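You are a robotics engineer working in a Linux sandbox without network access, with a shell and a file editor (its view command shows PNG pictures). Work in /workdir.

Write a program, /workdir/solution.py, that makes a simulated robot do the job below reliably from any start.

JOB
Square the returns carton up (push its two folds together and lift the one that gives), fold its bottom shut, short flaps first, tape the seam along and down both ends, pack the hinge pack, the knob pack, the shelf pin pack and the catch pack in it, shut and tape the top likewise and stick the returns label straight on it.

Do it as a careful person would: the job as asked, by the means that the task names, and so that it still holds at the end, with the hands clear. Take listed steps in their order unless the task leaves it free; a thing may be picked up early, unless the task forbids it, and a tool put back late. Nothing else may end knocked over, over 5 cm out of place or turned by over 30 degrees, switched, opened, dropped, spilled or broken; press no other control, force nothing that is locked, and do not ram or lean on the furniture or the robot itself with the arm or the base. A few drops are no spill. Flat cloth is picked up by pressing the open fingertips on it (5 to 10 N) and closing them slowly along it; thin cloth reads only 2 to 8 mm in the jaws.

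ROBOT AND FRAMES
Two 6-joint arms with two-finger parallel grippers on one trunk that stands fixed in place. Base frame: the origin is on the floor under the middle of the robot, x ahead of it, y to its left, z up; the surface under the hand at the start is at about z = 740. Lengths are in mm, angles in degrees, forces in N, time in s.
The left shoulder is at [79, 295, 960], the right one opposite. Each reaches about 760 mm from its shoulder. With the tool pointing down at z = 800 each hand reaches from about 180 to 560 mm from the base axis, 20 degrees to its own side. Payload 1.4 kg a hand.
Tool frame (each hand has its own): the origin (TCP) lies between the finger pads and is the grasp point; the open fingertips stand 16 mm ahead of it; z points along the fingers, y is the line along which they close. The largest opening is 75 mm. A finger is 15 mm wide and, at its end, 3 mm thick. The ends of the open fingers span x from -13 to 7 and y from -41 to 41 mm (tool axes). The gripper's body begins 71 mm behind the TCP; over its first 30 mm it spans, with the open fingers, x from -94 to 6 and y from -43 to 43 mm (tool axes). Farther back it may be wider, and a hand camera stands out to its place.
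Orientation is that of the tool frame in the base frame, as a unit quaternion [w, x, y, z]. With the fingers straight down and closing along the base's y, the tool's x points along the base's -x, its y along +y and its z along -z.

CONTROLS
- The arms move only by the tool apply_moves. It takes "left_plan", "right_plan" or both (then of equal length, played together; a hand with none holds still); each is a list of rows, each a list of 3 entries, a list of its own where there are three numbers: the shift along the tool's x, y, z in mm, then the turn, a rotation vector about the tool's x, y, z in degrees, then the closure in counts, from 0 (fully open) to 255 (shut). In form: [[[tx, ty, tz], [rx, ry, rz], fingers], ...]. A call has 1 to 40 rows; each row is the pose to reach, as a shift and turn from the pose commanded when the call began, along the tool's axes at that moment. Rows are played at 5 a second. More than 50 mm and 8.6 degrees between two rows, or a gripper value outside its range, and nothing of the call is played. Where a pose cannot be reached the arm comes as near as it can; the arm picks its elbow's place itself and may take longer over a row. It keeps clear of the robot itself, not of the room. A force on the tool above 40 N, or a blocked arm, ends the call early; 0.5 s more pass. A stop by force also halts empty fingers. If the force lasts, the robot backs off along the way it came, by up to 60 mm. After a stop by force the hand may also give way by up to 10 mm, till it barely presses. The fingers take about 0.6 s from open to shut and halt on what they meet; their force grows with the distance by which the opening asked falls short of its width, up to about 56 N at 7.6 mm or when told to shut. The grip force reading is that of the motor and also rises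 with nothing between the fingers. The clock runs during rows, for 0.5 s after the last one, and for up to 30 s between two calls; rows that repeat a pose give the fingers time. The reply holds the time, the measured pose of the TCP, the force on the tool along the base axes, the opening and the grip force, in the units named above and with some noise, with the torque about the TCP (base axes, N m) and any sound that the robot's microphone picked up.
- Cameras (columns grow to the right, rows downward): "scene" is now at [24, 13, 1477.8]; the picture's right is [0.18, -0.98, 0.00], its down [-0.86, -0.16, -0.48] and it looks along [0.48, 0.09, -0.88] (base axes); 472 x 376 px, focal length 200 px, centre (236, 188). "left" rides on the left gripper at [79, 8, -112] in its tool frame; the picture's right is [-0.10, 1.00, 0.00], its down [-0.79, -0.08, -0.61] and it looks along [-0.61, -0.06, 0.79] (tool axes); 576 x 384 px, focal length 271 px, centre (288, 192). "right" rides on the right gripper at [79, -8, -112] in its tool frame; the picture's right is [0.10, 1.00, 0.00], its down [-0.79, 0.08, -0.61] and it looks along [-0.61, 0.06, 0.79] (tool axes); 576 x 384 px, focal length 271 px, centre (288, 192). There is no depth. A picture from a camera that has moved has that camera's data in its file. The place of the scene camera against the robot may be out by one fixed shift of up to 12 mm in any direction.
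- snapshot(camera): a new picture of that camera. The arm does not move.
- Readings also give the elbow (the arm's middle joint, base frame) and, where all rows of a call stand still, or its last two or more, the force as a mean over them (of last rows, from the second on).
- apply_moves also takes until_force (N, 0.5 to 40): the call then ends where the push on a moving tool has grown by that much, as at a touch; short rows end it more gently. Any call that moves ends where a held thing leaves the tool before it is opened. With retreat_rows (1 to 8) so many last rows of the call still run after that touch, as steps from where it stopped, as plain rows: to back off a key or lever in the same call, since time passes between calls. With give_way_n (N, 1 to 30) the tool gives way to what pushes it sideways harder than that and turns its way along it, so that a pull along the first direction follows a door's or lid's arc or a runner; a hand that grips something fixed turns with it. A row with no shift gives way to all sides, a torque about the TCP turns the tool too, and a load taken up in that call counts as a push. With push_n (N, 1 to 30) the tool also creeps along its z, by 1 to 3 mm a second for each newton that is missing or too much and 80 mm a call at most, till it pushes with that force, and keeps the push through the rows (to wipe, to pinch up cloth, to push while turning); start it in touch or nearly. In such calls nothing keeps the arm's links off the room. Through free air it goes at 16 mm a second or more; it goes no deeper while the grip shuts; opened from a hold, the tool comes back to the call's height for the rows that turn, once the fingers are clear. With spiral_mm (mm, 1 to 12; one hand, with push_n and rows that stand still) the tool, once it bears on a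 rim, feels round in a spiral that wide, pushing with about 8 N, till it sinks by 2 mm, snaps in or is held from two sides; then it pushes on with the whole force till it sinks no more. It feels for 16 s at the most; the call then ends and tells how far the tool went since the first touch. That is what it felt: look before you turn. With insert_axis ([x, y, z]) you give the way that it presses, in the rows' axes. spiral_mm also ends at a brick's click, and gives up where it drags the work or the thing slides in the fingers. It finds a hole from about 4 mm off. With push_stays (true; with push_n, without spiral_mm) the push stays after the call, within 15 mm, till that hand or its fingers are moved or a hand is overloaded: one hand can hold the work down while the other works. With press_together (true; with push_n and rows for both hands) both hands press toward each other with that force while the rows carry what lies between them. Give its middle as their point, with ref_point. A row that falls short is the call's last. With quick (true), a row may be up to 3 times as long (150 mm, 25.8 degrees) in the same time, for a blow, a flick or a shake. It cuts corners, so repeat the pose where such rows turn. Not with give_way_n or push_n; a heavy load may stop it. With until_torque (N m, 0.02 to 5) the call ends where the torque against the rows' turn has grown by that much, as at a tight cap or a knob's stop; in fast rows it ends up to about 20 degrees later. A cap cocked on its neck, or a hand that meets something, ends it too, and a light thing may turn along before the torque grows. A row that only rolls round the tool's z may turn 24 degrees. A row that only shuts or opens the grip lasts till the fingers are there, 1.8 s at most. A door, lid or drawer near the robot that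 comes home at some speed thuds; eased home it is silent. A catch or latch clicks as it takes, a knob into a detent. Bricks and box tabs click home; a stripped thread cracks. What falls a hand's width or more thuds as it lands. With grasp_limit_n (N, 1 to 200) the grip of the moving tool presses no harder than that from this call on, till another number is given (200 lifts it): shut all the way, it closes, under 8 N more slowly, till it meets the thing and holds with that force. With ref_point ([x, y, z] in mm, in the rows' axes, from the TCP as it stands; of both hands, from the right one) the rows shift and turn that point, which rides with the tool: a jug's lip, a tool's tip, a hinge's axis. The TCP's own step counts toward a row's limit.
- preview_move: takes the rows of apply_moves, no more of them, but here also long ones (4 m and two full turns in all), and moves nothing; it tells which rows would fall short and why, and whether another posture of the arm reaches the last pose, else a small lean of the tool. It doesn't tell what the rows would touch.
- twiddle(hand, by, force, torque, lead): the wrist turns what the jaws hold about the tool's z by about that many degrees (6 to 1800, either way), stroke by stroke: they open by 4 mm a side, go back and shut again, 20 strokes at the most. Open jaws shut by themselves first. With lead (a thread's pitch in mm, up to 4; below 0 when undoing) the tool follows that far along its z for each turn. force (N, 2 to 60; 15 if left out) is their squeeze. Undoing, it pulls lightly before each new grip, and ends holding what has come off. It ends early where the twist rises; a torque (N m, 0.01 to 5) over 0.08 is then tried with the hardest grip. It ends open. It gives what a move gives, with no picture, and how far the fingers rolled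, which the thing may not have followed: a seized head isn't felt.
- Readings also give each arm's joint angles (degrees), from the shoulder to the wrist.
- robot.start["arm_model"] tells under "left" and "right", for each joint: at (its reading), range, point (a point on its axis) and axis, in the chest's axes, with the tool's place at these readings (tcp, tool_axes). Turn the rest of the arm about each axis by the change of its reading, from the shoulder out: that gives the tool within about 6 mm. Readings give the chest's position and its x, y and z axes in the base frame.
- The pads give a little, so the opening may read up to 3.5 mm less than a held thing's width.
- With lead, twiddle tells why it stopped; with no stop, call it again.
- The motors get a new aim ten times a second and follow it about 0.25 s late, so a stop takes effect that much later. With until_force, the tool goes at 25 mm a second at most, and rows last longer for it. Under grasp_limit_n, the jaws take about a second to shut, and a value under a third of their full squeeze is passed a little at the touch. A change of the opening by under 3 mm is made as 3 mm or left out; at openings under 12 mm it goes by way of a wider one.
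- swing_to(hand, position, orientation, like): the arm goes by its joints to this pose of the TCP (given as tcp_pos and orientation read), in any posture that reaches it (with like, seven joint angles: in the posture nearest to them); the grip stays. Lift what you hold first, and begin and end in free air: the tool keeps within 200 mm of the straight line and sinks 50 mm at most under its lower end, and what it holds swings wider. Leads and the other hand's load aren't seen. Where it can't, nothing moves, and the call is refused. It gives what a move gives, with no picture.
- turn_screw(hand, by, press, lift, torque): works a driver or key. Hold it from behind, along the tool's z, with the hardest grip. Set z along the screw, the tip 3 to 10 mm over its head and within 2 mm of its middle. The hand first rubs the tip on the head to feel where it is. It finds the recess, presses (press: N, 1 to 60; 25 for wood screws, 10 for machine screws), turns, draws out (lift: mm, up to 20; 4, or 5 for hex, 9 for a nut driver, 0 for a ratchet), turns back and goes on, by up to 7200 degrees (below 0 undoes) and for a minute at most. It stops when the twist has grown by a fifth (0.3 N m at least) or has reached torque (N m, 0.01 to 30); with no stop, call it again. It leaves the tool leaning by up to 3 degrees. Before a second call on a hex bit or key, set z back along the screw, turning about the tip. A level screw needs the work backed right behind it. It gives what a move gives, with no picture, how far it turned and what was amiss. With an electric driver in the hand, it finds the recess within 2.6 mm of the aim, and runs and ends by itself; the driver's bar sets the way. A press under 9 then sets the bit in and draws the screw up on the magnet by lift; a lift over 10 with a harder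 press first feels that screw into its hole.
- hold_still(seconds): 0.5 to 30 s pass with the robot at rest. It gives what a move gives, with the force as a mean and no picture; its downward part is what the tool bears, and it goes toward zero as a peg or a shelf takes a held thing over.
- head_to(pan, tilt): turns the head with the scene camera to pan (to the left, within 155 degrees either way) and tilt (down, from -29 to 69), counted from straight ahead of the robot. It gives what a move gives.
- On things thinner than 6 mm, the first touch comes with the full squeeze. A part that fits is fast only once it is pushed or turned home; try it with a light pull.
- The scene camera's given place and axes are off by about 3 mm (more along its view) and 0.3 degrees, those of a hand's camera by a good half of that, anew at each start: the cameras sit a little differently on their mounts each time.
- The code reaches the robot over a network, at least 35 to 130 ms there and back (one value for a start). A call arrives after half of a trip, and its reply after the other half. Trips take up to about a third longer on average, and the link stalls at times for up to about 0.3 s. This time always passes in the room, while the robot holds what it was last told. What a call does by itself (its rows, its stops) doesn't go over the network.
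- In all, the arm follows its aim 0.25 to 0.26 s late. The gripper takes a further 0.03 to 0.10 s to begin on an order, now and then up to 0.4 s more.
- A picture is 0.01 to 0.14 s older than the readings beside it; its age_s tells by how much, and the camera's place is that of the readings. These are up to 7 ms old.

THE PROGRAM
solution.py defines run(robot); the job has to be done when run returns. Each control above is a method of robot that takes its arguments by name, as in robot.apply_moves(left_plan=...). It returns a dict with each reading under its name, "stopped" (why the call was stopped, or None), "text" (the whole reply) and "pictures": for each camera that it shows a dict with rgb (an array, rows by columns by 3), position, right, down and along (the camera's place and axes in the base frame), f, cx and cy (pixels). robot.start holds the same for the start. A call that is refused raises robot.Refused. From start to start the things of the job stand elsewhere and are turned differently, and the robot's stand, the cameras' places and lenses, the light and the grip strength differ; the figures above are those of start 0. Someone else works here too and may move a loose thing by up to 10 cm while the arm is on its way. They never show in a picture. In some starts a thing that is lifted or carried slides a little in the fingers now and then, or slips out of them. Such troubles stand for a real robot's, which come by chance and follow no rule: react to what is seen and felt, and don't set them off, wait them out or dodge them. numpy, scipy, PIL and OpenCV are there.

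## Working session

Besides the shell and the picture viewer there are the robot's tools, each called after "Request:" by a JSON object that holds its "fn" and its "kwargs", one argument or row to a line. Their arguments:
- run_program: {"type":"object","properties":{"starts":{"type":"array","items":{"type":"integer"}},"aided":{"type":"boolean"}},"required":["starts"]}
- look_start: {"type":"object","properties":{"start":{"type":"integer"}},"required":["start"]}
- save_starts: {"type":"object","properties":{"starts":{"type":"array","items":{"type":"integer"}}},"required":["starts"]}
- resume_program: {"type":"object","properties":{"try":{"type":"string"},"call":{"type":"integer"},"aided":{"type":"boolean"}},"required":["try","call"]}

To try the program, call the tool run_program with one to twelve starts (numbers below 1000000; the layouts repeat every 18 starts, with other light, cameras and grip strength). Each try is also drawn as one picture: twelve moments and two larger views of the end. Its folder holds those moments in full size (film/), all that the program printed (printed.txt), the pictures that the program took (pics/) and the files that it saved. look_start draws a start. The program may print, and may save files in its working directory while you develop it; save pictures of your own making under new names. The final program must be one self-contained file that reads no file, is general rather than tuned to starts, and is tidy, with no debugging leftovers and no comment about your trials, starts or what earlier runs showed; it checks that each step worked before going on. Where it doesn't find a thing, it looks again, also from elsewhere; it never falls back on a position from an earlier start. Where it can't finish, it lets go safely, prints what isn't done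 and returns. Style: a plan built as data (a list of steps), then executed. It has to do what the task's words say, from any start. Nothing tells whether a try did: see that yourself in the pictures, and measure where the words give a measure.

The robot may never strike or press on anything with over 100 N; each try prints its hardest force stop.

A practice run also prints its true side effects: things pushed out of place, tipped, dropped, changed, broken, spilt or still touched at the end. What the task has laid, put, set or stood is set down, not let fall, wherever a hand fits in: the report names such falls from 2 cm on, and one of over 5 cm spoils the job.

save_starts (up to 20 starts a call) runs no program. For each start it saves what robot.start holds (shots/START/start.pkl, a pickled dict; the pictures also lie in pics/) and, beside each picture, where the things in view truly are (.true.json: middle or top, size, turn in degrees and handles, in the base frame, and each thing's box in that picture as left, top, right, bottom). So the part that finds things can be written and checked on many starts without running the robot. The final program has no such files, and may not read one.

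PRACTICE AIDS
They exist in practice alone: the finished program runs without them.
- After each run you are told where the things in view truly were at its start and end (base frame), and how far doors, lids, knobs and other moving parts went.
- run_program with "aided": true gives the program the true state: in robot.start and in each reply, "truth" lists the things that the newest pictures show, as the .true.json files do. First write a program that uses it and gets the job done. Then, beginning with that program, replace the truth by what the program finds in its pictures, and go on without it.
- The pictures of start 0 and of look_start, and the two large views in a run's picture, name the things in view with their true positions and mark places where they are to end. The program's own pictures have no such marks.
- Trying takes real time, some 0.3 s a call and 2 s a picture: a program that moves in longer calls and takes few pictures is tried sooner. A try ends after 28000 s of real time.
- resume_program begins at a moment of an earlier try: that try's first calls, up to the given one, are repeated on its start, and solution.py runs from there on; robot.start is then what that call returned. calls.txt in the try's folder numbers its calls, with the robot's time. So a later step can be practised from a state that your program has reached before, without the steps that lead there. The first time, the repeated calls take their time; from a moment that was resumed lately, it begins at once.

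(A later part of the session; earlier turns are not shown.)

```bash
cd /workdir; ls; wc -l src/*.py; cat mk; cat dev/dg.py
```

```text
bak
dev
dr
drall
lg
mk
pics
runs
shots
sm
solution.py
src
start0
sv
v
   176 src/a_geo.py
   112 src/b_arm.py
   160 src/c_rig.py
   162 src/d_things.py
   174 src/e_plan.py
   180 src/f_see.py
   172 src/g_fit.py
   161 src/h_look.py
   751 src/i_steps.py
    96 src/j_run.py
  2144 total
#!/bin/bash
# mk RUN CALL FROM TO : solution.py that resumes
cat > /workdir/solution.py <<EOF
import sys; sys.path.insert(0,'/workdir/dev')
from dg import *
def run(robot):
    g=D(robot); L,R=g.hands; g.watching=${W:-False}; g.cheat=${C:-False}
    $( [ "$1" != "-" ] && echo "g.resume('$1',$2)" )
    ${PRE}
    steps(g,$3,$4)
    ${POST}
    away(g)
EOF
# debugging layer over the tidy sources
import sys,pickle,os,time,glob,builtins,zlib
sys.path.insert(0,'/workdir/src')
import importlib
for _m in sorted(glob.glob('/workdir/src/?_*.py')): _last=importlib.import_module(os.path.basename(_m)[:-3]); globals().update({k:v for k,v in vars(_last).items() if not k.startswith('__')})
DRY=os.environ.get('DRY')
def log(*a,**k):
    with open('log.txt','a') as f: builtins.print(*a,file=f)
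if not DRY: print=_last.print=log
np.set_printoptions(precision=1,suppress=True,linewidth=220)
cv2.setNumThreads(1)
I=lambda v:' '.join('%.0f'%x for x in v)
TRUE={'carton':'returns carton','tape gun':'red tape gun','leaflet':'carton leaflet'}
TB={0:(540,-148),1:(495,-248),2:(537,-197),3:(539,-254),4:(632,-204),5:(547,-153),6:(634,-202),7:(543,-250),8:(588,-95),9:(536,-202),10:(502,-100),11:(546,-99),12:(536,-101),13:(547,-101),14:(583,-96),15:(584,-201),16:(540,-253),17:(546,-205)}
class Spy:
    def __init__(s,robot):
        s.r=robot; s.start=robot.start; s.Refused=robot.Refused; s.n=0; s.truth={}; s.fresh={}; s.note(robot.start,0)
    def note(s,r,snap):
        if not snap: s.fresh={}
        if r.get('truth') is not None and (snap or not s.truth): s.fresh.update({t['name']:t for t in r['truth']}); s.truth.update(s.fresh)
    def __getattr__(s,name):
        def f(**kw):
            r=getattr(s.r,name)(**kw)
            if name!='preview_move': s.n+=1
            if name=='snapshot' and 'heard' in r.get('text',''): print('    (between calls)',[l for l in r['text'].split('\n') if 'heard' in l])
            s.note(r,name=='snapshot'); return r
        return f
def slim(p):
    q=copy.copy(p); q.hand=None
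    for k in('edges','wide_edges','halved'): vars(q).pop(k,None)
    return q
def true_carton(T,old,gauge):
    """the carton by the truth, in the convention nearest to the old one"""
    W={k.split()[2]:t for k,t in T.items() if k.endswith('wall')}; out=[]
    for k,t in W.items():
        c,z=vec(*t['centre']),unit(vec(*t['axis'])); e=unit(vec(*t['pivot'])-c); a=180-t['now'] if k=='back' else t['now']
        if k=='back': u=e; d=rot(z,a)@u; n=np.cross(z,u); m=c-80*d-2*n
        else: d=e if k=='left' else -e; u=rot(z,-a)@d; sg=1 if k=='left' else -1; m=c+sg*110*u+sg*2*np.cross(d,z)
        out.append((m,u,z,d))
    if not out: return None
    m,x,z,d=np.mean(out,axis=0); x0,z0=x,z
    z=z*np.sign(z@old.pose.R[:,2]+1e-6); x=x*np.sign(x@old.pose.R[:,0]+1e-6)
    P=Pose(m,axes(z,np.cross(z,x))); c=old.at(gauge@P); d=d*np.sign(d@P.R[:,1]); c.lean=atan2d(d@P.R[:,0],d@P.R[:,1])
    for k,t in T.items():
        if k.endswith('flap'):
            w=k.split(); end=(1 if w[3]=='bottom' else -1)*int(np.sign(z@z0)); kind=int(w[2] in('front','back'))
            side=(1 if w[2] in('right','back') else -1)*int(np.sign(np.cross(z0,x0)@P.R[:,1]) if kind else np.sign(x0@x))
            c.angles[end,kind,side]=t['now']
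    return c
class D(Worker):
    verbose=False; mem={}; gauge=Pose(); watching=False; cheat=True; looks_=0
    def __init__(s,robot):
        super().__init__(Spy(robot)); s.t0=time.time()
    SKIP=('robot','reading','t0','mem','verbose','watching','cheat')
    def keep(s):
        if DRY: return
        s.mem[s.robot.n]=zlib.compress(pickle.dumps((s.robot.truth,{k:v for k,v in s.__dict__.items() if k not in s.SKIP})))
        with open('states.pk','ab') as f: pickle.dump((s.robot.n,s.mem[s.robot.n]),f)
    def mark(s,n):
        if DRY: return print('=',n,end=' ') if n not in('slide','stand_up','shift 55','park_gun') else print('=',n,I(s.carton.pose.p if n!='park_gun' else s.gun.pose.p),I([(s.carton if n!='park_gun' else s.gun).pose.yaw]),end=' ')
        s.keep(); print(f'== {n} at call {s.robot.n}, clock {s.reading["clock"]:.0f}, real {time.time()-s.t0:.0f}, cpu {time.process_time():.0f}')
    def act(s,*a):
        n=s.robot.n; super().act(*a)
        if s.robot.n>n or DRY: s.mark(' '.join(map(str,a)))
    def recover(s):
        if DRY: raise Failure('dry')
        super().recover(); s.mark('recovered')
    def carry_out(s,words,actions):
        print(f'STEP {[p[0] for p in PLAN+[(words,0)]].index(words)} {words} {s.robot.n}') if not DRY else 0; return super().carry_out(words,actions)
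    def look_at_flaps(s):
        if DRY: return
        b=dict(s.carton.angles); super().look_at_flaps()
        if max(abs(b[k]-s.carton.angles[k]) for k in b)>13: print('   flaps',I(list(b.values())[:4]),'->',I(list(s.carton.angles.values())[:4]))
    def resume(s,run,call):
        with open(glob.glob(f'/workdir/runs/{run}*/states.pk')[0],'rb') as f:
            while f.peek(1):
                k,v=pickle.load(f)
                if k<=call: s.mem[k]=v
        if not DRY:
            with open('states.pk','wb') as f:
                for kv in s.mem.items(): pickle.dump(kv,f)
        T,rest=pickle.loads(zlib.decompress(s.mem[max(s.mem)])); s.robot.n=call; s.robot.truth=T; s.__dict__.update(rest)
        for h in s.hands:
            if DRY: s.robot.r.set(h)
            else: h.update(s.reading)
        return s
    def play(s,rows,options):
        for hand,ws in rows.items():
            m=min(hand.arm.inverse(w.pose)[1] for w in ws)
            if m<2: print('  !! room',hand.name,round(m,1))
        try: super().play(rows,options)
        except Failure:
            for hand in rows: s.show(hand)
            print('    STOP',s.robot.n,(s.reading['stopped'] or str([l for l in s.reading['text'].split('\n') if 'reach' in l]))[:300]); s.keep(); raise
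        if s.verbose:
            for hand in rows: s.show(hand)
        known=('clock','left_','right_','chest','head pan','left joints','right joints','stopped','stops so far')
        ex=[l for l in s.reading['text'].split('\n') if l and not l.startswith(known)]
        if ex: print('    TEXT',s.robot.n,ex)
        s.keep()
    def plan(s,hand,stages,what,**o):
        poses,cost=choose(hand,stages,**o)
        if cost>LOUD:
            r=[hand.arm.inverse(p) for p in poses]
            c=[st.clearance(hand,q[None])[0] for (q,_),st in zip(r,stages)]
            print(f'  plan {hand.name[0]} {what}: cost {cost:.0f} room {I([x[1] for x in r])} clear {I(c)}')
        if cost>=1e3: raise Failure(f"the {hand.name} hand has no room to {what}")
        return poses
    def plan_grip(s,stages,what,hands=None):
        cost,hand=min(((rate(hand,stages),hand) for hand in hands or s.hands),key=lambda o:o[0].min()); i=cost.argmin()
        if cost[i]>LOUD:
            al=[((st.poses+sh)[i],st) for st in stages for sh in st.shifts]
            r=[hand.arm.inverse(p) for p,st in al]
            c=[st.clearance(hand,q[None])[0] for (q,_),(_,st) in zip(r,al)]
            print(f'  grip {hand.name[0]} {what}: cost {cost[i]:.0f} room {I([x[1] for x in r])} clear {I(c)}')
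        if cost[i]>=1e3: raise Failure(f"no hand has room to {what}")
        return hand,[st.poses[i] for st in stages]
    def travel(s,hand,pose,*a,**k):
        try: super().travel(hand,pose,*a,**k)
        except Failure as e:
            if 'no free way' in str(e):
                for nm,p in(('from',hand.aim.pose),('to',pose)):
                    q,room=hand.arm.inverse(p); b=hand.arm.outline(q,hand.tool(a[0] if a and not hand.thing else None))
                    c={t.name[:6]:int(clearance(b,t.blocks())) for t in s.things if t is not hand.thing}; c['trunk']=int(clearance(b,TRUNK)); c['other']=int(clearance(b,[],s.other(hand).outline()))
                    print('   NOWAY',nm,I(p.p),'room %.0f'%room,{k:v for k,v in c.items() if v<15})
            raise
    def show(s,hand):
        p=hand.pose(); a=hand.aim.pose
        print(f"[{s.robot.n}] {hand.name[0]} p={I(p.p)} e={I(p.p-a.p)}|{I(rotvec(p.R@a.R.T))} F={I(hand.force)} g={hand.gap:.0f}/{hand.squeeze:.0f} q={I(hand.q)}")
    def snap(s,c,name):
        if not DRY: p=s.picture(c); cv2.imwrite(name+'.png',p.rgb[:,:,::-1]); pickle.dump(slim(p),open(name+'.pkl','wb'))
    def true(s,th,T=None):
        T=s.robot.fresh if T is None else T
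        if th.name=='carton': return true_carton(T,th,s.gauge)
        t=T.get(TRUE.get(th.name,th.name))
        if t and 'centre' in t:
            tw=th.at(s.gauge@level(*t['centre'],t['yaw'])); tw.tilt=t.get('tilt')
            if th.turn==90 and tw.pose.R[:,0]@th.pose.R[:,0]<0: tw.pose=tw.pose@Pose(R=rot(Z,180))
            return tw
    def tell(s,th,tr):
        o=f'{th.name[:6]} {I(th.pose.p)} y{th.pose.yaw:.0f}'
        up=lambda c:[c.lean,*list(c.angles.values())[:4]]
        if th.name=='carton': o+=' ['+I(up(th))+']'
        if tr:
            o+=f' ERR {I(th.pose.p-tr.pose.p)}|{I(rotvec(th.pose.R@tr.pose.R.T))}'+(f' tilt{tr.tilt}' if getattr(tr,'tilt',0) else '')
            if th.name=='carton': o+=' ['+I(np.subtract(up(th),up(tr)))+']'
        return o
    def accept(s,thing,found,share,pictures):
        tr=s.true(found) if s.things and hasattr(s,'surveyed') else None
        if hasattr(s,'surveyed'):
            with open(f'look{s.robot.n}.pk','wb') as f: pickle.dump(dict(thing=thing,found=found,true=tr,pictures=[slim(p) for p in pictures[-3:]],screens=s.screens(thing),T=s.robot.fresh),f)
            print(f'   look {s.robot.n} {"".join(p.camera[0] for p in pictures)} {share:.2f}',s.tell(found,tr),'moved',I(thing.pose.distance(found.pose)))
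        if s.cheat and tr and thing.name=='carton':
            if max(found.pose.distance(tr.pose))>5 or abs(found.lean-tr.lean)>5 or share<=thing.sure: print('      (truth used)'); found=tr; share=1
        return super().accept(thing,found,share,pictures)
    def survey(s):
        if DRY:
            T=s.robot.truth; s.carton.turn=60; s.things=[s.table,s.carton,s.leaflet,s.feeder,s.gun,*s.packs.values()]; s.table.pose=level(*TB[s.robot.r.n],740,0)
            for th in s.things[1:]:
                t=T[TRUE.get(th.name,th.name)]; th.pose=level(*t['centre'],t['yaw'])
            s.carton.pose=s.carton.pose@Pose((80,0,4.5),rot(X,90)); s.aside(); return
        super().survey(); s.surveyed=True
        E=[(th.pose.p,tr.pose.p) for th in s.things[3:] for tr in [s.true(th,s.robot.truth)] if tr]
        if E:
            a,b=np.array(E).transpose(1,0,2); w=np.array([1,3,.5,.5,.5,.5])[:len(a)]; ca,cb=w@a/w.sum(),w@b/w.sum(); da,db=(a-ca)[:,:2],(b-cb)[:,:2]
            yaw=atan2d(w@(db[:,0]*da[:,1]-db[:,1]*da[:,0]),w@(da*db).sum(1)); s.gauge=Pose(ca*(1,1,0),rot(Z,yaw))@Pose(-cb*(1,1,0))
            print('  gauge',I((ca-cb)),'%.1f'%yaw,'errs',' '.join('%.0f'%norm(th.pose.p-tr.pose.p) for th in s.things[1:] for tr in [s.true(th,s.robot.truth)] if tr))
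    def look(s,thing): return Pose() if DRY else super().look(thing)
    def glance(s,thing): return True if DRY else super().glance(thing)
    def check_grip(s,hand):
        if DRY: return 0,0
        r=super().check_grip(hand); print('      slip',I(r),'gap %.1f/%.0f'%(hand.gap,hand.squeeze)); return r
    def watch(s,tag):
        if DRY or not s.watching: return
        s.robot.snapshot(camera='scene'); c=s.true(s.carton)
        print('   ##',s.robot.n,tag,c and s.tell(c,None),c and 'z '+I(c.pose.R[:,2]*100),'F',I(s.left.force),'|',I(s.right.force))
    def pick(s,hand,thing,pose):
        if DRY: s.robot.r.width[hand.name]=thing.width-2
        r=super().pick(hand,thing,pose)
        if DRY: s.robot.r.width[hand.name]=0
        return r
if DRY: _last.ATTEMPTS=1
LOUD=int(os.environ.get('LOUD',30))
def away(g): g.robot.head_to(pan=150,tilt=-20)
def steps(g,a=0,b=99):
    try: left=g.work(PLAN[a:b])
    except Exception: import traceback; print(traceback.format_exc()[-900:]); left=[('crash',0)]
    print('END',g.robot.n,'%.0f'%g.reading['clock'],'NOT DONE '+left[0][0] if left else 'done')
```

```bash
cd /workdir; cat src/a_geo.py src/b_arm.py src/c_rig.py
```

```text
import copy
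import functools
import itertools
import math
import re

import cv2
import numpy as np
from scipy import ndimage, optimize, spatial
from scipy.spatial.transform import Rotation

X, Y, Z = np.eye(3)
HANDS = ("left", "right")


class Failure(Exception):
    """A step did not work."""


class Moved(Failure):
    """A thing is not where the step was planned for."""


# ---------------------------------------------------------------- geometry

def vec(*a):
    return np.array(a, float)


def norm(v):
    return np.linalg.norm(v, axis=-1)


def unit(v):
    v = np.asarray(v, float)
    return v / norm(v)[..., None]


def sind(a):
    return np.sin(np.radians(a))


def cosd(a):
    return np.cos(np.radians(a))


def atan2d(y, x):
    return np.degrees(np.arctan2(y, x))


def wrap(a, period=360.0):
    return (a + period / 2) % period - period / 2


def heading(v):
    return atan2d(v[..., 1], v[..., 0])


def line(a, b, count):
    return np.linspace(np.array(a, float), np.array(b, float), count)


def grid(*ranges):
    """All combinations of the values, as one array for each range."""
    return np.array(list(itertools.product(*ranges)), float).T


def rot(axis, deg):
    x, y, z = unit(axis)
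    k = np.array([[0, -z, y], [z, 0, -x], [-y, x, 0]])
    a = np.radians(np.asarray(deg, float))[..., None, None]
    return np.eye(3) + np.sin(a) * k + (1 - np.cos(a)) * (k @ k)


def spin(R, v):
    return (R @ np.asarray(v, float)[..., None])[..., 0]


def rotvec(R):
    return np.degrees(Rotation.from_matrix(R).as_rotvec())


def from_rotvec(v):
    return Rotation.from_rotvec(np.radians(v)).as_matrix()


def axes(z, y):
    """The frame with this z axis whose y axis is nearest to y."""
    z = unit(z)
    x = unit(np.cross(y, z))
    return np.stack(np.broadcast_arrays(x, np.cross(z, x), z), axis=-1)


class Pose:
    """A rigid placement, or an array of them."""

    def __init__(self, p=(0, 0, 0), R=np.eye(3)):
        self.p, self.R = np.array(p, float), np.array(R, float)

    def __matmul__(self, other):
        if isinstance(other, Pose):
            return Pose(self @ other.p, self.R @ other.R)
        if self.R.ndim == 2:
            return np.asarray(other, float) @ self.R.T + self.p
        return spin(self.R, other) + self.p

    def __add__(self, shift):
        return Pose(self.p + shift, self.R)

    def __sub__(self, shift):
        return Pose(self.p - shift, self.R)

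    def __getitem__(self, index):
        shape = np.broadcast_shapes(self.p.shape[:-1], self.R.shape[:-2])
        return Pose(np.broadcast_to(self.p, shape + (3,))[index], np.broadcast_to(self.R, shape + (3, 3))[index])

    @property
    def yaw(self):
        return heading(self.R[..., 0])

    def inv(self):
        back = np.swapaxes(self.R, -1, -2)
        return Pose(-spin(back, self.p), back)

    def turned(self, axis, deg, about):
        R = rot(axis, deg)
        return Pose(about + spin(R, self.p - about), R @ self.R)

    def toward(self, other, part, point=(0, 0, 0)):
        """Part of the way to the other pose; the given point of the frame goes straight."""
        R = self.R @ from_rotvec(rotvec(self.R.T @ other.R) * part)
        return placed(point, (self @ point) * (1 - part) + (other @ point) * part, R)

    def distance(self, other):
        return norm(self.p - other.p), norm(rotvec(self.R.T @ other.R))


def placed(point, where, R):
    """The pose with orientation R that has its own point at where."""
    return Pose(np.asarray(where, float) - spin(R, point), R)


def level(x, y, z, yaw):
    return Pose(np.stack(np.broadcast_arrays(x, y, z), axis=-1), rot(Z, yaw))


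def dots(points):
    """The points as balls without a radius."""
    return np.concatenate([points, 0 * points[..., :1]], axis=-1)


def carried(pose, balls):
    """Balls (x, y, z, radius) that are given in the frame of the pose, or of each of many."""
    points = balls[:, :3] @ np.swapaxes(pose.R, -1, -2) + pose.p[..., None, :]
    return np.concatenate([points, np.broadcast_to(balls[:, 3:], points.shape[:-1] + (1,))], axis=-1)


class Block:
    """An oriented box. With more than four sides it looks like the cylinder along z that fits in it."""

    def __init__(self, pose, size, sides=4):
        self.pose, self.half, self.sides = pose, np.array(size, float) / 2, sides

    def at(self, frame):
        return Block(frame @ self.pose, 2 * self.half, self.sides)

    def gaps(self, balls):
        d = np.abs(self.pose.inv() @ balls[..., :3]) - self.half
        return norm(np.maximum(d, 0)) + np.minimum(d.max(axis=-1), 0) - balls[..., 3]

    def balls(self, spacing=25.0):
        """Points that fill the box, in the frame that its pose is given in."""
        return dots(self.pose @ grid(*[np.linspace(-h, h, 1 + math.ceil(2 * h / spacing)) for h in self.half]).T)


DOWN = axes(-Z, Y)
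from a_geo import *


# ---------------------------------------------------------------- the arms

TIP = vec(-1, 0, 16)


def finger_outline():
    """Points on the edges of one finger, whose pad lies in the plane y = 0."""
    levels = [(16, -8, 7, 3), (0, -25, 8, 7), (-20, -45, 9, 14), (-35, -66, 10, 22), (-48, -95, 10, 30),
              (-66, -95, 10, 30)]
    points = []
    for a, b in zip(levels, levels[1:]):
        for z, back, front, thick in line(a, b, 3)[:2]:
            for x in np.linspace(back, front, 2 + int((front - back) / 30)):
                points += [(x, 0, z, 0), (x, thick, z, 0)]
    return np.array(points)


FINGER = finger_outline()
GRIPPER = np.array([(x, y, -78, 8) for x in np.linspace(-86, -2, 5) for y in np.linspace(-37, 37, 4)]
                   + [(-44, 0, z, 30) for z in (-105, -125, -145, -166)] + [(-82, 0, -98, 14)]
                   + [(x, 0, -123, 5) for x in (0, 15, 30, 45, 60)], float)


class Arm:
    """Closed-form kinematics of one arm. Joint angles are in degrees; arrays of postures are allowed."""
    LOW = vec(-148, -88, 2, -88, 2, -118)
    HIGH = vec(173, 118, 175, 88, 178, 118)
    HUB, UPPER, FORE, CRANK, WRIST = 19.9, 264.1, 252.3, 13.82, 74.0
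    TOOL = vec(43.95, 0, 166.3)
    # Degrees for each N m: how far the motors give, and how far the links bend beyond the motors' readings.
    GIVE, FLEX = vec(0.29, 0.16, 0.2, 2.9, 3.8, 4.8), vec(0.05, 0.04, 0.07, 0.5, 0.8, 0.8)

    def __init__(self, hand):
        self.side = 1 if hand == "right" else -1
        self.base = Pose((60, -300 * self.side, 959.6))

    def joints(self, q):
        """Shoulder, elbow, wrist pitch joint and wrist centre."""
        out = rot(Z, self.side * q[..., 0])[..., 0]
        pitch = np.cumsum(q[..., 1:4], axis=-1) - (0, self.CRANK, 0)
        points = [out * self.HUB]
        for k, length in enumerate((self.UPPER, self.FORE, self.WRIST)):
            points.append(points[-1] + length * (out * sind(pitch[..., k, None]) + Z * cosd(pitch[..., k, None])))
        return [self.base @ point for point in points]

    def forward(self, q):
        s = self.side
        R = (self.base.R @ rot(Z, s * q[..., 0]) @ rot(Y, q[..., 1:4].sum(-1) - 180) @ rot(X, s * (90 - q[..., 4]))
             @ DOWN @ rot(Z, s * q[..., 5]))
        return Pose(self.joints(q)[3] + R @ self.TOOL, R)

    def inverse(self, pose):
        """Joint angles for the pose, and the degrees left to the nearest joint stop."""
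        s, pose = self.side, self.base.inv() @ pose
        w = pose.p - pose.R @ self.TOOL
        swing = heading(w)
        R = rot(Z, -swing) @ pose.R
        yaw = np.degrees(np.arcsin(np.clip(R[..., 1, 2], -1, 1)))
        pitch = atan2d(R[..., 0, 2], R[..., 2, 2]) % 360
        r = norm(w[..., :2]) - self.HUB - self.WRIST * sind(pitch)
        z = w[..., 2] - self.WRIST * cosd(pitch)
        c = (r * r + z * z - self.UPPER ** 2 - self.FORE ** 2) / (2 * self.UPPER * self.FORE)
        bend = np.degrees(np.arccos(np.clip(c, -1, 1)))
        upper = atan2d(r, z) - atan2d(self.FORE * sind(bend), self.UPPER + self.FORE * cosd(bend))
        elbow = bend + self.CRANK
        q = np.stack([s * swing, upper, elbow, pitch - upper - elbow, 90 - s * yaw,
                      s * atan2d(R[..., 1, 0], R[..., 1, 1])], axis=-1)
        return q, self.room(q) - 200 * np.maximum(0, c - 1)

    def room(self, q):
        return np.minimum(np.minimum(q - self.LOW, self.HIGH - q).min(axis=-1), q[..., 2] - self.CRANK - 15)

    def torques(self, q, points, forces):
        """The torque about each joint (columns) of each force at its point (rows)."""
        s = self.side
        shoulder, elbow, wrist, centre = self.joints(q)
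        swing = rot(Z, s * q[0])
        nod = swing @ rot(Y, q[1:4].sum() - 180)
        turns = np.array([s * Z, *[swing @ Y] * 3, -s * nod @ X, -s * nod @ rot(X, s * (90 - q[4])) @ Z])
        levers = np.array(points)[:, None] - (self.base.p, shoulder, elbow, wrist, centre, centre)
        return (np.cross(levers, np.array(forces)[:, None]) * turns).sum(axis=-1) / 1000

    def sag(self, q):
        """How far the links bend under their own weight."""
        points = *self.joints(q)[1:], self.forward(q) @ (-37, 0, -111)
        borne = np.arange(6) < vec(2, 3, 4, 6)[:, None]
        return self.FLEX * (self.torques(q, points, np.outer((-12, -9, -4, -9), Z)) * borne).sum(axis=0)

    def tool_outline(self, gap):
        finger = FINGER + (0, gap / 2, 0, 0)
        return np.vstack([finger, finger * (1, -1, 1, 1), GRIPPER, [(82, -8 * self.side, -120, 17)]])

    def parts(self, q, gap):
        """The arm and its fingers, as sets of balls whose hulls cover them."""
        finger = FINGER + (0, gap / 2, 0, 0)
        rack = np.array([(x, y, -56, 2) for x in (-90, 12) for y in (-gap / 2 - 33, gap / 2 + 33)])
        parts = [finger, finger * (1, -1, 1, 1), rack, *np.split(self.tool_outline(gap)[2 * len(finger):], (20, 25))]
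        return [carried(self.forward(q), part) for part in parts] + np.split(self.outline(q, finger[:0]), (4, 11))

    def outline(self, q, tool):
        """Balls that cover the arm's links, after those that ride with the tool."""
        shoulder, elbow, wrist, centre = self.joints(q)
        back = np.cross(rot(Z, self.side * q[..., 0])[..., 1], centre - wrist) / -self.WRIST
        points = np.concatenate([line(shoulder, elbow, 6)[2:], line(elbow, wrist, 8)[1:],
                                 line(wrist + 30 * back, centre + 65 * back, 3), [centre + 35 * back]])
        points = np.moveaxis(points, 0, -2)
        radii = np.broadcast_to(np.r_[[45] * 4, np.linspace(72, 45, 7), [34] * 3, 30], points.shape[:-1])
        links = np.concatenate([points, radii[..., None]], axis=-1)
        return np.concatenate([carried(self.forward(q), tool), links], axis=-2)
from b_arm import *


# ---------------------------------------------------------------- moving the hands

class Way:
    """A waypoint: tool pose, finger gap, and a force to exert at a point of the tool."""

    def __init__(self, pose=None, gap=None, push=(0, 0, 0), at=(0, 0, 0)):
        self.pose, self.gap = pose, gap
        self.push, self.at = np.array(push, float), np.array(at, float)

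    def within(self, frame):
        return Way(frame @ self.pose, self.gap, frame.R @ self.push, self.at)


class Hand:
    """One arm's readings and command, and what it holds. arm is the true one, nominal is what the readings assume."""

    def __init__(self, name, reading):
        self.name = name
        self.arm, self.nominal = Arm(name), Arm(name)
        self.arm.base = self.nominal.base.turned(Y, -0.9, vec(0, 0, 960)) - 1.2 * Z
        self.offset = np.zeros(6)
        self.let_go()
        self.update(reading)
        self.sent = self.nominal.forward(self.q)
        self.aim = Way(self.sent, self.gap)
        self.aim.pose = self.pose()

    def hold(self, thing, grip):
        """Notes that the thing rides with the tool, whose pose in the thing's frame is grip."""
        self.thing, self.grip, self.held = thing, grip, thing.at(grip.inv()).balls()
        self.weight, self.weight_at = thing.weight, grip.inv() @ thing.balance

    def let_go(self):
        self.thing, self.held, self.weight, self.weight_at = None, np.zeros((0, 4)), 0.0, np.zeros(3)

    def update(self, reading):
        self.q = np.delete(np.array(reading[self.name + "_joint angles"], float), 2)
        self.gap = reading[self.name + "_finger_gap"]
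        self.squeeze = reading[self.name + "_finger_force"]
        self.force = np.array(reading[self.name + "_contact_force"], float)

    def load(self, q, way):
        """The joint torques that it takes to carry the held thing and to push as the waypoint says."""
        return self.arm.torques(q, way.pose @ (way.at, self.weight_at), (way.push, Z * self.weight)).sum(axis=0)

    def posture(self):
        """The links' true angles."""
        q = self.q + self.offset
        return q + self.arm.sag(q) - Arm.FLEX * self.load(q, self.aim)

    def pose(self):
        return self.arm.forward(self.posture())

    def tool(self, gap=None, touching=False):
        """Balls round the tool and its load. For work by touch, the fingertips may come closer."""
        balls = self.arm.tool_outline(self.gap if gap is None else gap)
        if touching:
            balls[:, 3] -= np.maximum(0, 16 - 0.3 * (TIP[2] - balls[:, 2]))
        return np.vstack([balls, self.held])

    def outline(self, pose=None, gap=None):
        q = self.posture() if pose is None else self.arm.inverse(pose)[0]
        return self.arm.outline(q, self.tool(gap))

    def command(self, way):
        """The pose that the motors have to aim at for the waypoint, with the push and the load's sag."""
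        q = self.arm.inverse(way.pose)[0]
        aim = q - self.offset - self.arm.sag(q) + (Arm.GIVE + Arm.FLEX) * self.load(q, way)
        return self.nominal.forward(np.clip(aim, Arm.LOW + 0.5, Arm.HIGH - 0.5))


class Rig:
    """Moves the hands through true poses, allowing for joint offsets and soft joints."""

    def __init__(self, robot):
        self.robot = robot
        self.reading = robot.start
        self.left, self.right = self.hands = [Hand(name, robot.start) for name in HANDS]
        self.lenses = {camera: np.zeros(6) for camera in HANDS + ("scene",)}
        self.tints = {camera: np.zeros(3) for camera in self.lenses}

    def take(self, reading):
        self.reading = reading
        for hand in self.hands:
            hand.update(reading)
            if hand.thing:
                hand.thing.pose = hand.pose() @ hand.grip.inv()
        return reading

    def other(self, hand):
        return self.right if hand is self.left else self.left

    def go(self, hand, *ways, **options):
        self.move({hand: ways}, **options)

    def move(self, paths, step=30.0, turn=7.0, rest=0, **options):
        """Plays one list of waypoints for each hand given, all equally long."""
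        last = {hand: hand.aim for hand in paths}
        rows = {hand: [] for hand in paths}
        for stage in zip(*paths.values()):
            goal, count = {}, 1
            for hand, way in zip(paths, stage):
                a, way = last[hand], way if isinstance(way, Way) else Way(way)
                at = way.at if way.at.any() or not a.push.any() else a.at
                goal[hand] = b = Way(a.pose if way.pose is None else way.pose,
                                     a.gap if way.gap is None else way.gap, way.push, at)
                shift, angle = a.pose.distance(b.pose)
                shift = max(shift, norm(a.pose @ at - b.pose @ at)) + 2.5 * norm(b.push - a.push)
                count = max(count, math.ceil(shift / step - 1e-6), math.ceil(angle / turn - 1e-6))
            for hand in paths:
                a, b = last[hand], goal[hand]
                rows[hand] += [Way(a.pose.toward(b.pose, part, b.at), b.gap, a.push + (b.push - a.push) * part, b.at)
                               for part in np.arange(1, count + 1) / count]
            last = goal
        self.play({hand: ways + ways[-1:] * rest for hand, ways in rows.items()}, options)

    def play(self, rows, options):
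        queue, before = [], {hand: hand.sent for hand in rows}
        for ways in zip(*rows.values()):
            poses = {hand: hand.command(way) for hand, way in zip(rows, ways)}
            sizes = [before[hand].distance(poses[hand]) for hand in rows]
            count = max(1, max(math.ceil(max(shift / 48, angle / 8.3)) for shift, angle in sizes))
            queue += [{hand: (before[hand].toward(poses[hand], k / count), way) for hand, way in zip(rows, ways)}
                      for k in range(1, count + 1)]
            before = poses
        while queue:
            count = 1
            while count < min(40, len(queue)) and all(
                    hand.sent.distance(queue[count][hand][0])[1] < 160 for hand in rows):
                count += 1
            part, queue = queue[:count], queue[count:]
            plans = {}
            for hand in rows:
                steps = [(hand.sent.inv() @ row[hand][0], row[hand][1].gap) for row in part]
                plans[hand.name + "_plan"] = [[pose.p.tolist(), rotvec(pose.R).tolist(), 255 * max(0, 1 - gap / 75)]
                                              for pose, gap in steps]
            self.take(self.robot.apply_moves(**plans, **options))
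            if self.reading["stopped"] or "out of reach" in self.reading["text"]:
                self.halted(part)
                raise Failure("a move was cut short: " + (self.reading["stopped"] or "out of reach"))
            for hand in rows:
                hand.sent, hand.aim = part[-1][hand]

    def halted(self, rows):
        """After a stop the command is the measured pose, or lies on the path as far as the tool got."""
        text = self.reading["stopped"] or self.reading["text"]
        found = re.search(r"row (\d+)", text)
        rows = rows[:int(found.group(1))] if found else rows
        for hand in rows[0]:
            now = hand.nominal.forward(hand.q)
            path = [(hand.sent, hand.aim)] + [row[hand] for row in rows]
            tries = [(a[0].toward(b[0], part), a[1], b[1], part)
                     for a, b in list(zip(path, path[1:]))[-6:] for part in np.linspace(0, 1, 11)]
            sent, a, b, part = min(tries, key=lambda t: np.dot(t[0].distance(now), (1, 2)))
            hand.sent, hand.aim = sent, Way(a.pose.toward(b.pose, part), b.gap, b.push, b.at)
            if "now the measured" in text:
                hand.sent, hand.aim = now, Way(hand.pose(), b.gap)
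```

```bash
cd /workdir; cat src/d_things.py src/e_plan.py
```

```text
from c_rig import *


# ---------------------------------------------------------------- the things of the job

TABLE = 740.0
TRUNK = [Block(Pose((30, 0, 885)), (240, 810, 30)), Block(Pose((15, 5, 1200)), (40, 40, 640))]


def box(middle, size, sides=4):
    return Block(Pose(middle), size, sides)


class Thing:
    """Something on the table. In its own frame, the blocks parts cover it, and the edges of the blocks shown are
    those that pictures show. It has its colour about its point mark, and its looks may be turned by up to turn."""
    parts = shown = colour = None
    mark, turn, weight, balance = np.zeros(3), 180, 0.0, np.zeros(3)
    spread, sure = (8, 8, 6), 0.68

    def __init__(self, name, pose):
        self.name, self.pose = name, pose

    def at(self, pose):
        twin = copy.copy(self)
        twin.pose = pose
        return twin

    def changed(self, x):
        return self.at(self.pose.turned(Z, x[2], self.pose.p) + (x[0], x[1], 0))

    def variants(self):
        """The ways in which it may lie after a fall."""
        return [self]

    def blocks(self):
        return [block.at(self.pose) for block in self.parts]

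    def looks(self):
        return [block.at(self.pose) for block in self.shown] if self.shown else self.blocks()

    def balls(self, spacing=25.0):
        return np.vstack([block.balls(spacing) for block in self.blocks()])


class Table(Thing):
    """The table, and the wall along its left edge."""
    parts = [box((0, 0, -50), (900, 2000, 100)), box((0, 720, 300), (1400, 100, 1200))]
    shown, turn = [box((0, 0, -12), (700, 1300, 24))], 3


class Leaflet(Thing):
    shown = [Block(Pose((0, -20, 2), rot(X, -30)), (420, 3, 300))]
    parts = shown + [box((0, 30, 0), (420, 60, 130))]
    colour, turn = (0.28, -0.19, -0.23), 45


class Feeder(Thing):
    LABEL = box((0, -26.5, 38), (76, 114, 0.4))
    parts = [box((0, 3.5, -0.5), (119, 107, 73)), LABEL]
    colour = (-0.47, -0.25, -0.32)


class Pack(Thing):
    turn, squeeze = 90, 22

    def __init__(self, name, size, colour):
        super().__init__(name, Pose(Z * (TABLE + size[2] / 2)))
        self.size, self.width, self.colour, self.parts = vec(*size), size[1], colour, [box((0, 0, 0), size)]

    def variants(self):
        length, width, height = sorted(self.size, reverse=True)
        packs = [Pack(self.name, size, self.colour)
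                 for size in ((length, width, height), (length, height, width), (width, height, length))]
        return [pack.at(level(*self.pose.p[:2], pack.pose.p[2], self.pose.yaw)) for pack in packs]


class Label(Thing):
    """Its origin is where it is held. As an obstacle it is as thick as its free end may droop."""
    parts, width = [box((0, 43, -25), (76, 114, 50))], 0


class Gun(Thing):
    """x runs from the handle to the roller, and z is up while the gun lies on its side plate."""
    ROLLER = vec(141, -50.5, 0)
    weight, balance, width, squeeze = 5.0, vec(10, -5, 0), 22, 200
    parts = [box((-90, -18.5, 0), (129, 22, 34)), box((36, 9, 0), (109, 72, 58)), box((36, 9, 0), (72, 109, 58)),
             box((108, -22, 0), (36, 50, 58)), box((141, -45, 0), (24, 35, 58))]
    shown = [box((36.5, 9, 1.3), (107, 107, 47.5), 24), box((36.5, 9, 25.3), (72, 72, 0.4), 18),
             box((140.5, -51, 1.5), (24, 24, 51), 10), Block(Pose((-93.5, -18.5, 0), rot(Y, 90)), (33, 22, 121), 8)]
    colour, mark = (-0.1, 0.55, -0.21), vec(36, 9, 25)

    def variants(self):
        return [self.at(level(*self.pose.p[:2], TABLE + 29, self.pose.yaw) @ Pose(R=rot(X, roll))) for roll in (0, 180)]


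class Carton(Thing):
    """x runs along the seam, z toward the upper end; the origin is midway between the walls.

    lean is the angle by which it is out of square, with the wall at +y shifted toward +x.
    angles holds how far each flap (end, kind, side) is folded in."""
    FLAP, SPAN = 81.0, (150, 216)
    SHORT, LONG = 0, 1
    spread, sure = (8, 8, 5), 0.56

    def __init__(self, name):
        super().__init__(name, Pose(Z * (TABLE + 6.5), rot(X, 90)))
        self.lean, self.guesses = 88.0, []
        self.angles = {key: 0.0 for key in itertools.product((1, -1), (self.SHORT, self.LONG), (1, -1))}

    def at(self, pose):
        twin = super().at(pose)
        twin.angles = dict(self.angles)
        return twin

    def changed(self, x):
        """After x, y and the turn may come changes of the height, the lean and the upper flaps' angles."""
        twin, (rise, lean, *flaps) = super().changed(x), np.r_[x[3:], np.zeros(9 - len(x))]
        twin.lean += lean
        lying, u = abs(self.pose.R[2, 1]), self.pose.R[:, 0]
        twin.pose += Z * rise + lying * 80 * (Z * (cosd(twin.lean) - cosd(self.lean)) + u * (sind(twin.lean) - sind(self.lean)))
        for key, angle in zip(self.angles, flaps):
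            twin.angles[key] += angle
        return twin

    def variants(self):
        return [self, *self.guesses]

    def sheared(self, lean):
        return self.changed(vec(0, 0, 0, 0, lean - self.lean))

    def folded(self, kind):
        """The lesser angle of a pair of flaps of the upper end."""
        return min(self.angles[1, kind, side] for side in (1, -1))

    def wall(self, kind, side):
        """A wall's frame: the origin is in its middle, x is the carton's z, z its outward normal."""
        slanted = rot(Z, -self.lean)
        out = side * (slanted @ X, Y)[kind]
        middle = side * (110 * X, slanted @ Y * 80)[kind] + 2 * out
        return self.pose @ Pose(middle, np.column_stack([Z, np.cross(out, Z), out]))

    def flap(self, end, kind, side, angle=None):
        """A flap's frame: the origin is mid-hinge, x runs out along it, z is its outward normal."""
        angle = self.angles[end, kind, side] if angle is None else angle
        return self.wall(kind, side) @ Pose(X * end * (49, 53)[kind], rot(Z, 90 - 90 * end) @ rot(Y, angle))

    def leaf(self, key, angle=None):
        return Block(self.flap(*key, angle) @ Pose(X * self.FLAP / 2), (self.FLAP, self.SPAN[key[1]], 4))

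    def fold(self, kind, angle, end=1):
        self.angles.update({(end, kind, side): angle for side in (1, -1)})

    def flip(self):
        """Counts the other end as the upper one."""
        self.pose = self.pose @ Pose(R=rot(X, 180))
        self.angles = {(end, kind, side): self.angles[-end, kind, side * (1 - 2 * kind)] for end, kind, side in self.angles}

    def blocks(self, *without):
        walls = [Block(self.wall(kind, side), ((98, 164, 4), (106, 224, 4))[kind])
                 for kind in (self.SHORT, self.LONG) for side in (1, -1)]
        return walls + [self.leaf(key) for key in self.angles if key not in without]
from d_things import *


# ---------------------------------------------------------------- planning

FAR = 40.0


def clearance(balls, blocks, others=None):
    """The least gap, up to FAR, between each set of balls and the blocks or other balls."""
    flat = balls.reshape(-1, 4)
    gaps = np.full(len(flat), FAR)
    *places, radii = flat.T.copy()
    low, high = places - (radii + FAR), places + (radii + FAR)

    def near(a, b):
        close = (high[2] > a[2]) & (low[2] < b[2])
        for k in (0, 1):
            close &= (high[k] > a[k]) & (low[k] < b[k])
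        return np.flatnonzero(close)

    for block in blocks:
        reach = np.abs(block.pose.R) @ block.half
        some = near(block.pose.p - reach, block.pose.p + reach)
        if len(some):
            gaps[some] = np.minimum(gaps[some], block.gaps(flat[some]))
    sizes = np.digitize(others[:, 3], (3, 12, 20)) if others is not None else ()
    for part in [others[sizes == size] for size in set(sizes)]:
        some = near((part[:, :3] - part[:, 3:]).min(axis=0), (part[:, :3] + part[:, 3:]).max(axis=0))
        distance, nearest = spatial.cKDTree(part[:, :3]).query(flat[some, :3], distance_upper_bound=FAR + 90)
        gaps[some] = np.minimum(gaps[some], distance - part[nearest % len(part), 3] - flat[some, 3])
    return gaps.reshape(balls.shape[:-1]).min(axis=-1)


def strain(room, gap):
    """The cost of a posture that is short of joint room or of clearance."""
    return np.maximum(0, 18 - room) ** 2 / 8 + np.maximum(0, 16 - gap) ** 2 / 4 + 1e3 * ((room < 3) | (gap < 2))


class Stage:
    """Tool poses that would all do at one moment, with a cost for each and what is in the way then.

    The hand must also have room when it is moved by each of the shifts, and with a load that it has yet to take.
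    It may come nearer by leeway where what is in the way gives."""

    def __init__(self, poses, cost, blocks, gap=0.0, others=None, shifts=(), load=np.zeros((0, 4)), leeway=0):
        self.poses, self.cost, self.blocks, self.gap, self.others = poses[:], cost, blocks, gap, others
        self.shifts, self.load, self.leeway = [np.zeros(3), *shifts], load, leeway

    def clearance(self, hand, q):
        tool = np.vstack([hand.tool(self.gap, touching=True), self.load])
        return self.leeway + np.concatenate([clearance(hand.arm.outline(q[k:k + 300], tool), self.blocks, self.others)
                                             for k in range(0, len(q), 300)])


def choose(hand, stages, keep=250, smooth=1.0):
    """The best pose of each stage, such that the arm moves little between them, and the worst cost."""
    layers = []
    for stage in stages:
        q, room = map(np.array, zip(*[hand.arm.inverse(stage.poses + shift) for shift in stage.shifts]))
        cost = stage.cost + strain(room.min(axis=0), FAR)
        best = np.argsort(cost)[:keep * 3]
        cost = cost[best] + strain(90, np.min([stage.clearance(hand, shifted[best]) for shifted in q], axis=0))
        order = np.argsort(cost)[:keep]
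        layers.append((best[order], q[0, best[order]], cost[order]))
    total, back = layers[0][2], []
    for (_, before, _), (_, q, cost) in zip(layers, layers[1:]):
        sums = total + smooth * ((q[:, None] - before) ** 2).sum(-1) / 100
        back.append(sums.argmin(axis=1))
        total = cost + sums.min(axis=1)
    picks = [total.argmin()]
    for links in reversed(back):
        picks.insert(0, links[picks[0]])
    return ([stage.poses[layer[0][k]] for stage, layer, k in zip(stages, layers, picks)],
            max(layer[2][k] for layer, k in zip(layers, picks)))


def rate(hand, stages, keep=2000):
    """For stages whose poses go together by their index, as with a grip that is kept: the cost of each index."""
    postures = [[hand.arm.inverse(stage.poses + shift) for shift in stage.shifts] for stage in stages]
    rooms = [np.min([room for _, room in shifted], axis=0) for shifted in postures]
    cost = sum(stage.cost for stage in stages) + strain(np.min(rooms, axis=0), FAR)
    best, gaps = np.argsort(cost)[:np.clip((cost < 1e3).sum(), 1, keep)], np.zeros(len(cost))
    gaps[best] = np.min([stage.clearance(hand, q[best]) for stage, shifted in zip(stages, postures) for q, _ in shifted], axis=0)
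    return cost + strain(90, gaps)


def route(hand, goal, tool, blocks, others):
    """Postures that lead from the hand's aim to the goal posture, clear of everything; None if none is found."""
    arm = hand.arm
    start = arm.inverse(hand.aim.pose)[0]
    ends = arm.outline(np.array([start, goal]), tool)
    slack = clearance(ends, blocks, others)
    if slack[1] < -8 or arm.room(goal) < 1:
        return None

    def length(a, b):
        return np.abs((a - b) * (1.5, 1.5, 1.2, 1, 1, 0.8)).max(axis=-1) + 0.1 * norm(a - b)

    def free(q, wanted):
        balls = arm.outline(q, tool)
        moved = norm(balls[:, None, :, :3] - ends[..., :3])[..., :len(tool)].mean(axis=-1)
        need = np.minimum(wanted, (slack - 1 + 0.15 * moved).min(axis=1))
        return clearance(balls, blocks, others) >= need

    def joined(a, b, wanted):
        return free(line(a, b, 3 + int(length(a, b) / 4))[1:-1], wanted).all()

    rng = np.random.default_rng(0)
    for wanted, count in ((25, 150), (25, 500), (12, 500), (4, 500)):
        if joined(start, goal, wanted):
            return [goal]
        vias = start + (goal - start) * rng.uniform(0, 1, (count, 1))
        vias += (rng.normal(size=(count, 6)) * (20, 20, 25, 30, 25, 25) - (0, 18, 5, 0, 0, 0)) * rng.uniform(
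            0.2, 1.3, (count, 1))
        shifted = [arm.inverse(arm.forward(end) + rng.normal(size=(count // 4, 3)) * 90)[0] for end in (start, goal)]
        vias = np.vstack([vias, *shifted])
        vias = vias[arm.room(vias) > 8]
        vias = vias[free(vias, wanted + 10)]
        outward, inward = [], []
        for via in vias[np.argsort(length(start, vias) + length(vias, goal))][:count // 4]:
            first, second = joined(start, via, wanted), joined(via, goal, wanted)
            if first and second:
                return [via, goal]
            outward += [via] * bool(first)
            inward += [via] * bool(second)
        pairs = sorted(itertools.product(outward, inward),
                       key=lambda p: length(start, p[0]) + length(*p) + length(p[1], goal))
        for a, b in pairs[::1 + len(pairs) // 60]:
            if joined(a, b, wanted):
                return [a, b, goal]
    return None


class Bench(Rig):
    """The robot with what it knows of the things before it."""

    def __init__(self, robot):
        super().__init__(robot)
        self.things = []

    def blocks(self, *without):
        without += self.left.thing, self.right.thing
        return TRUNK + [block for thing in self.things if thing not in without for block in thing.blocks()]

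    def plan(self, hand, stages, what, **options):
        poses, cost = choose(hand, stages, **options)
        if cost >= 1e3:
            raise Failure(f"the {hand.name} hand has no room to {what}")
        return poses

    def plan_grip(self, stages, what, hands=None):
        """The hand and its poses that suit all the stages best."""
        cost, hand = min(((rate(hand, stages), hand) for hand in hands or self.hands), key=lambda option: option[0].min())
        if cost.min() >= 1e3:
            raise Failure(f"no hand has room to {what}")
        return hand, [stage.poses[cost.argmin()] for stage in stages]

    def travel(self, hand, pose, gap=None, rest=2, without=()):
        """Takes the hand to the pose through free air."""
        gap = hand.aim.gap if gap is None else gap
        tool = hand.tool(hand.gap if hand.thing else gap)
        postures = route(hand, hand.arm.inverse(pose)[0], tool, self.blocks(*without), self.other(hand).outline())
        if postures is None:
            raise Failure(f"no free way for the {hand.name} hand")
        ways, before = [], hand.arm.inverse(hand.aim.pose)[0]
        for q in postures:
            poses = hand.arm.forward(line(before, q, 60))
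            steps = [poses[k].distance(poses[k + 1]) for k in range(59)]
            count = math.ceil(max(np.max(steps, axis=0) * 59 / (40, 8)) + 0.01)
            ways += [Way(hand.arm.forward(posture), gap) for posture in line(before, q, count + 1)[1:]]
            ways += ways[-1:] * (rest if q is postures[-1] else 1)
            before = q
        self.play({hand: ways}, {})
```

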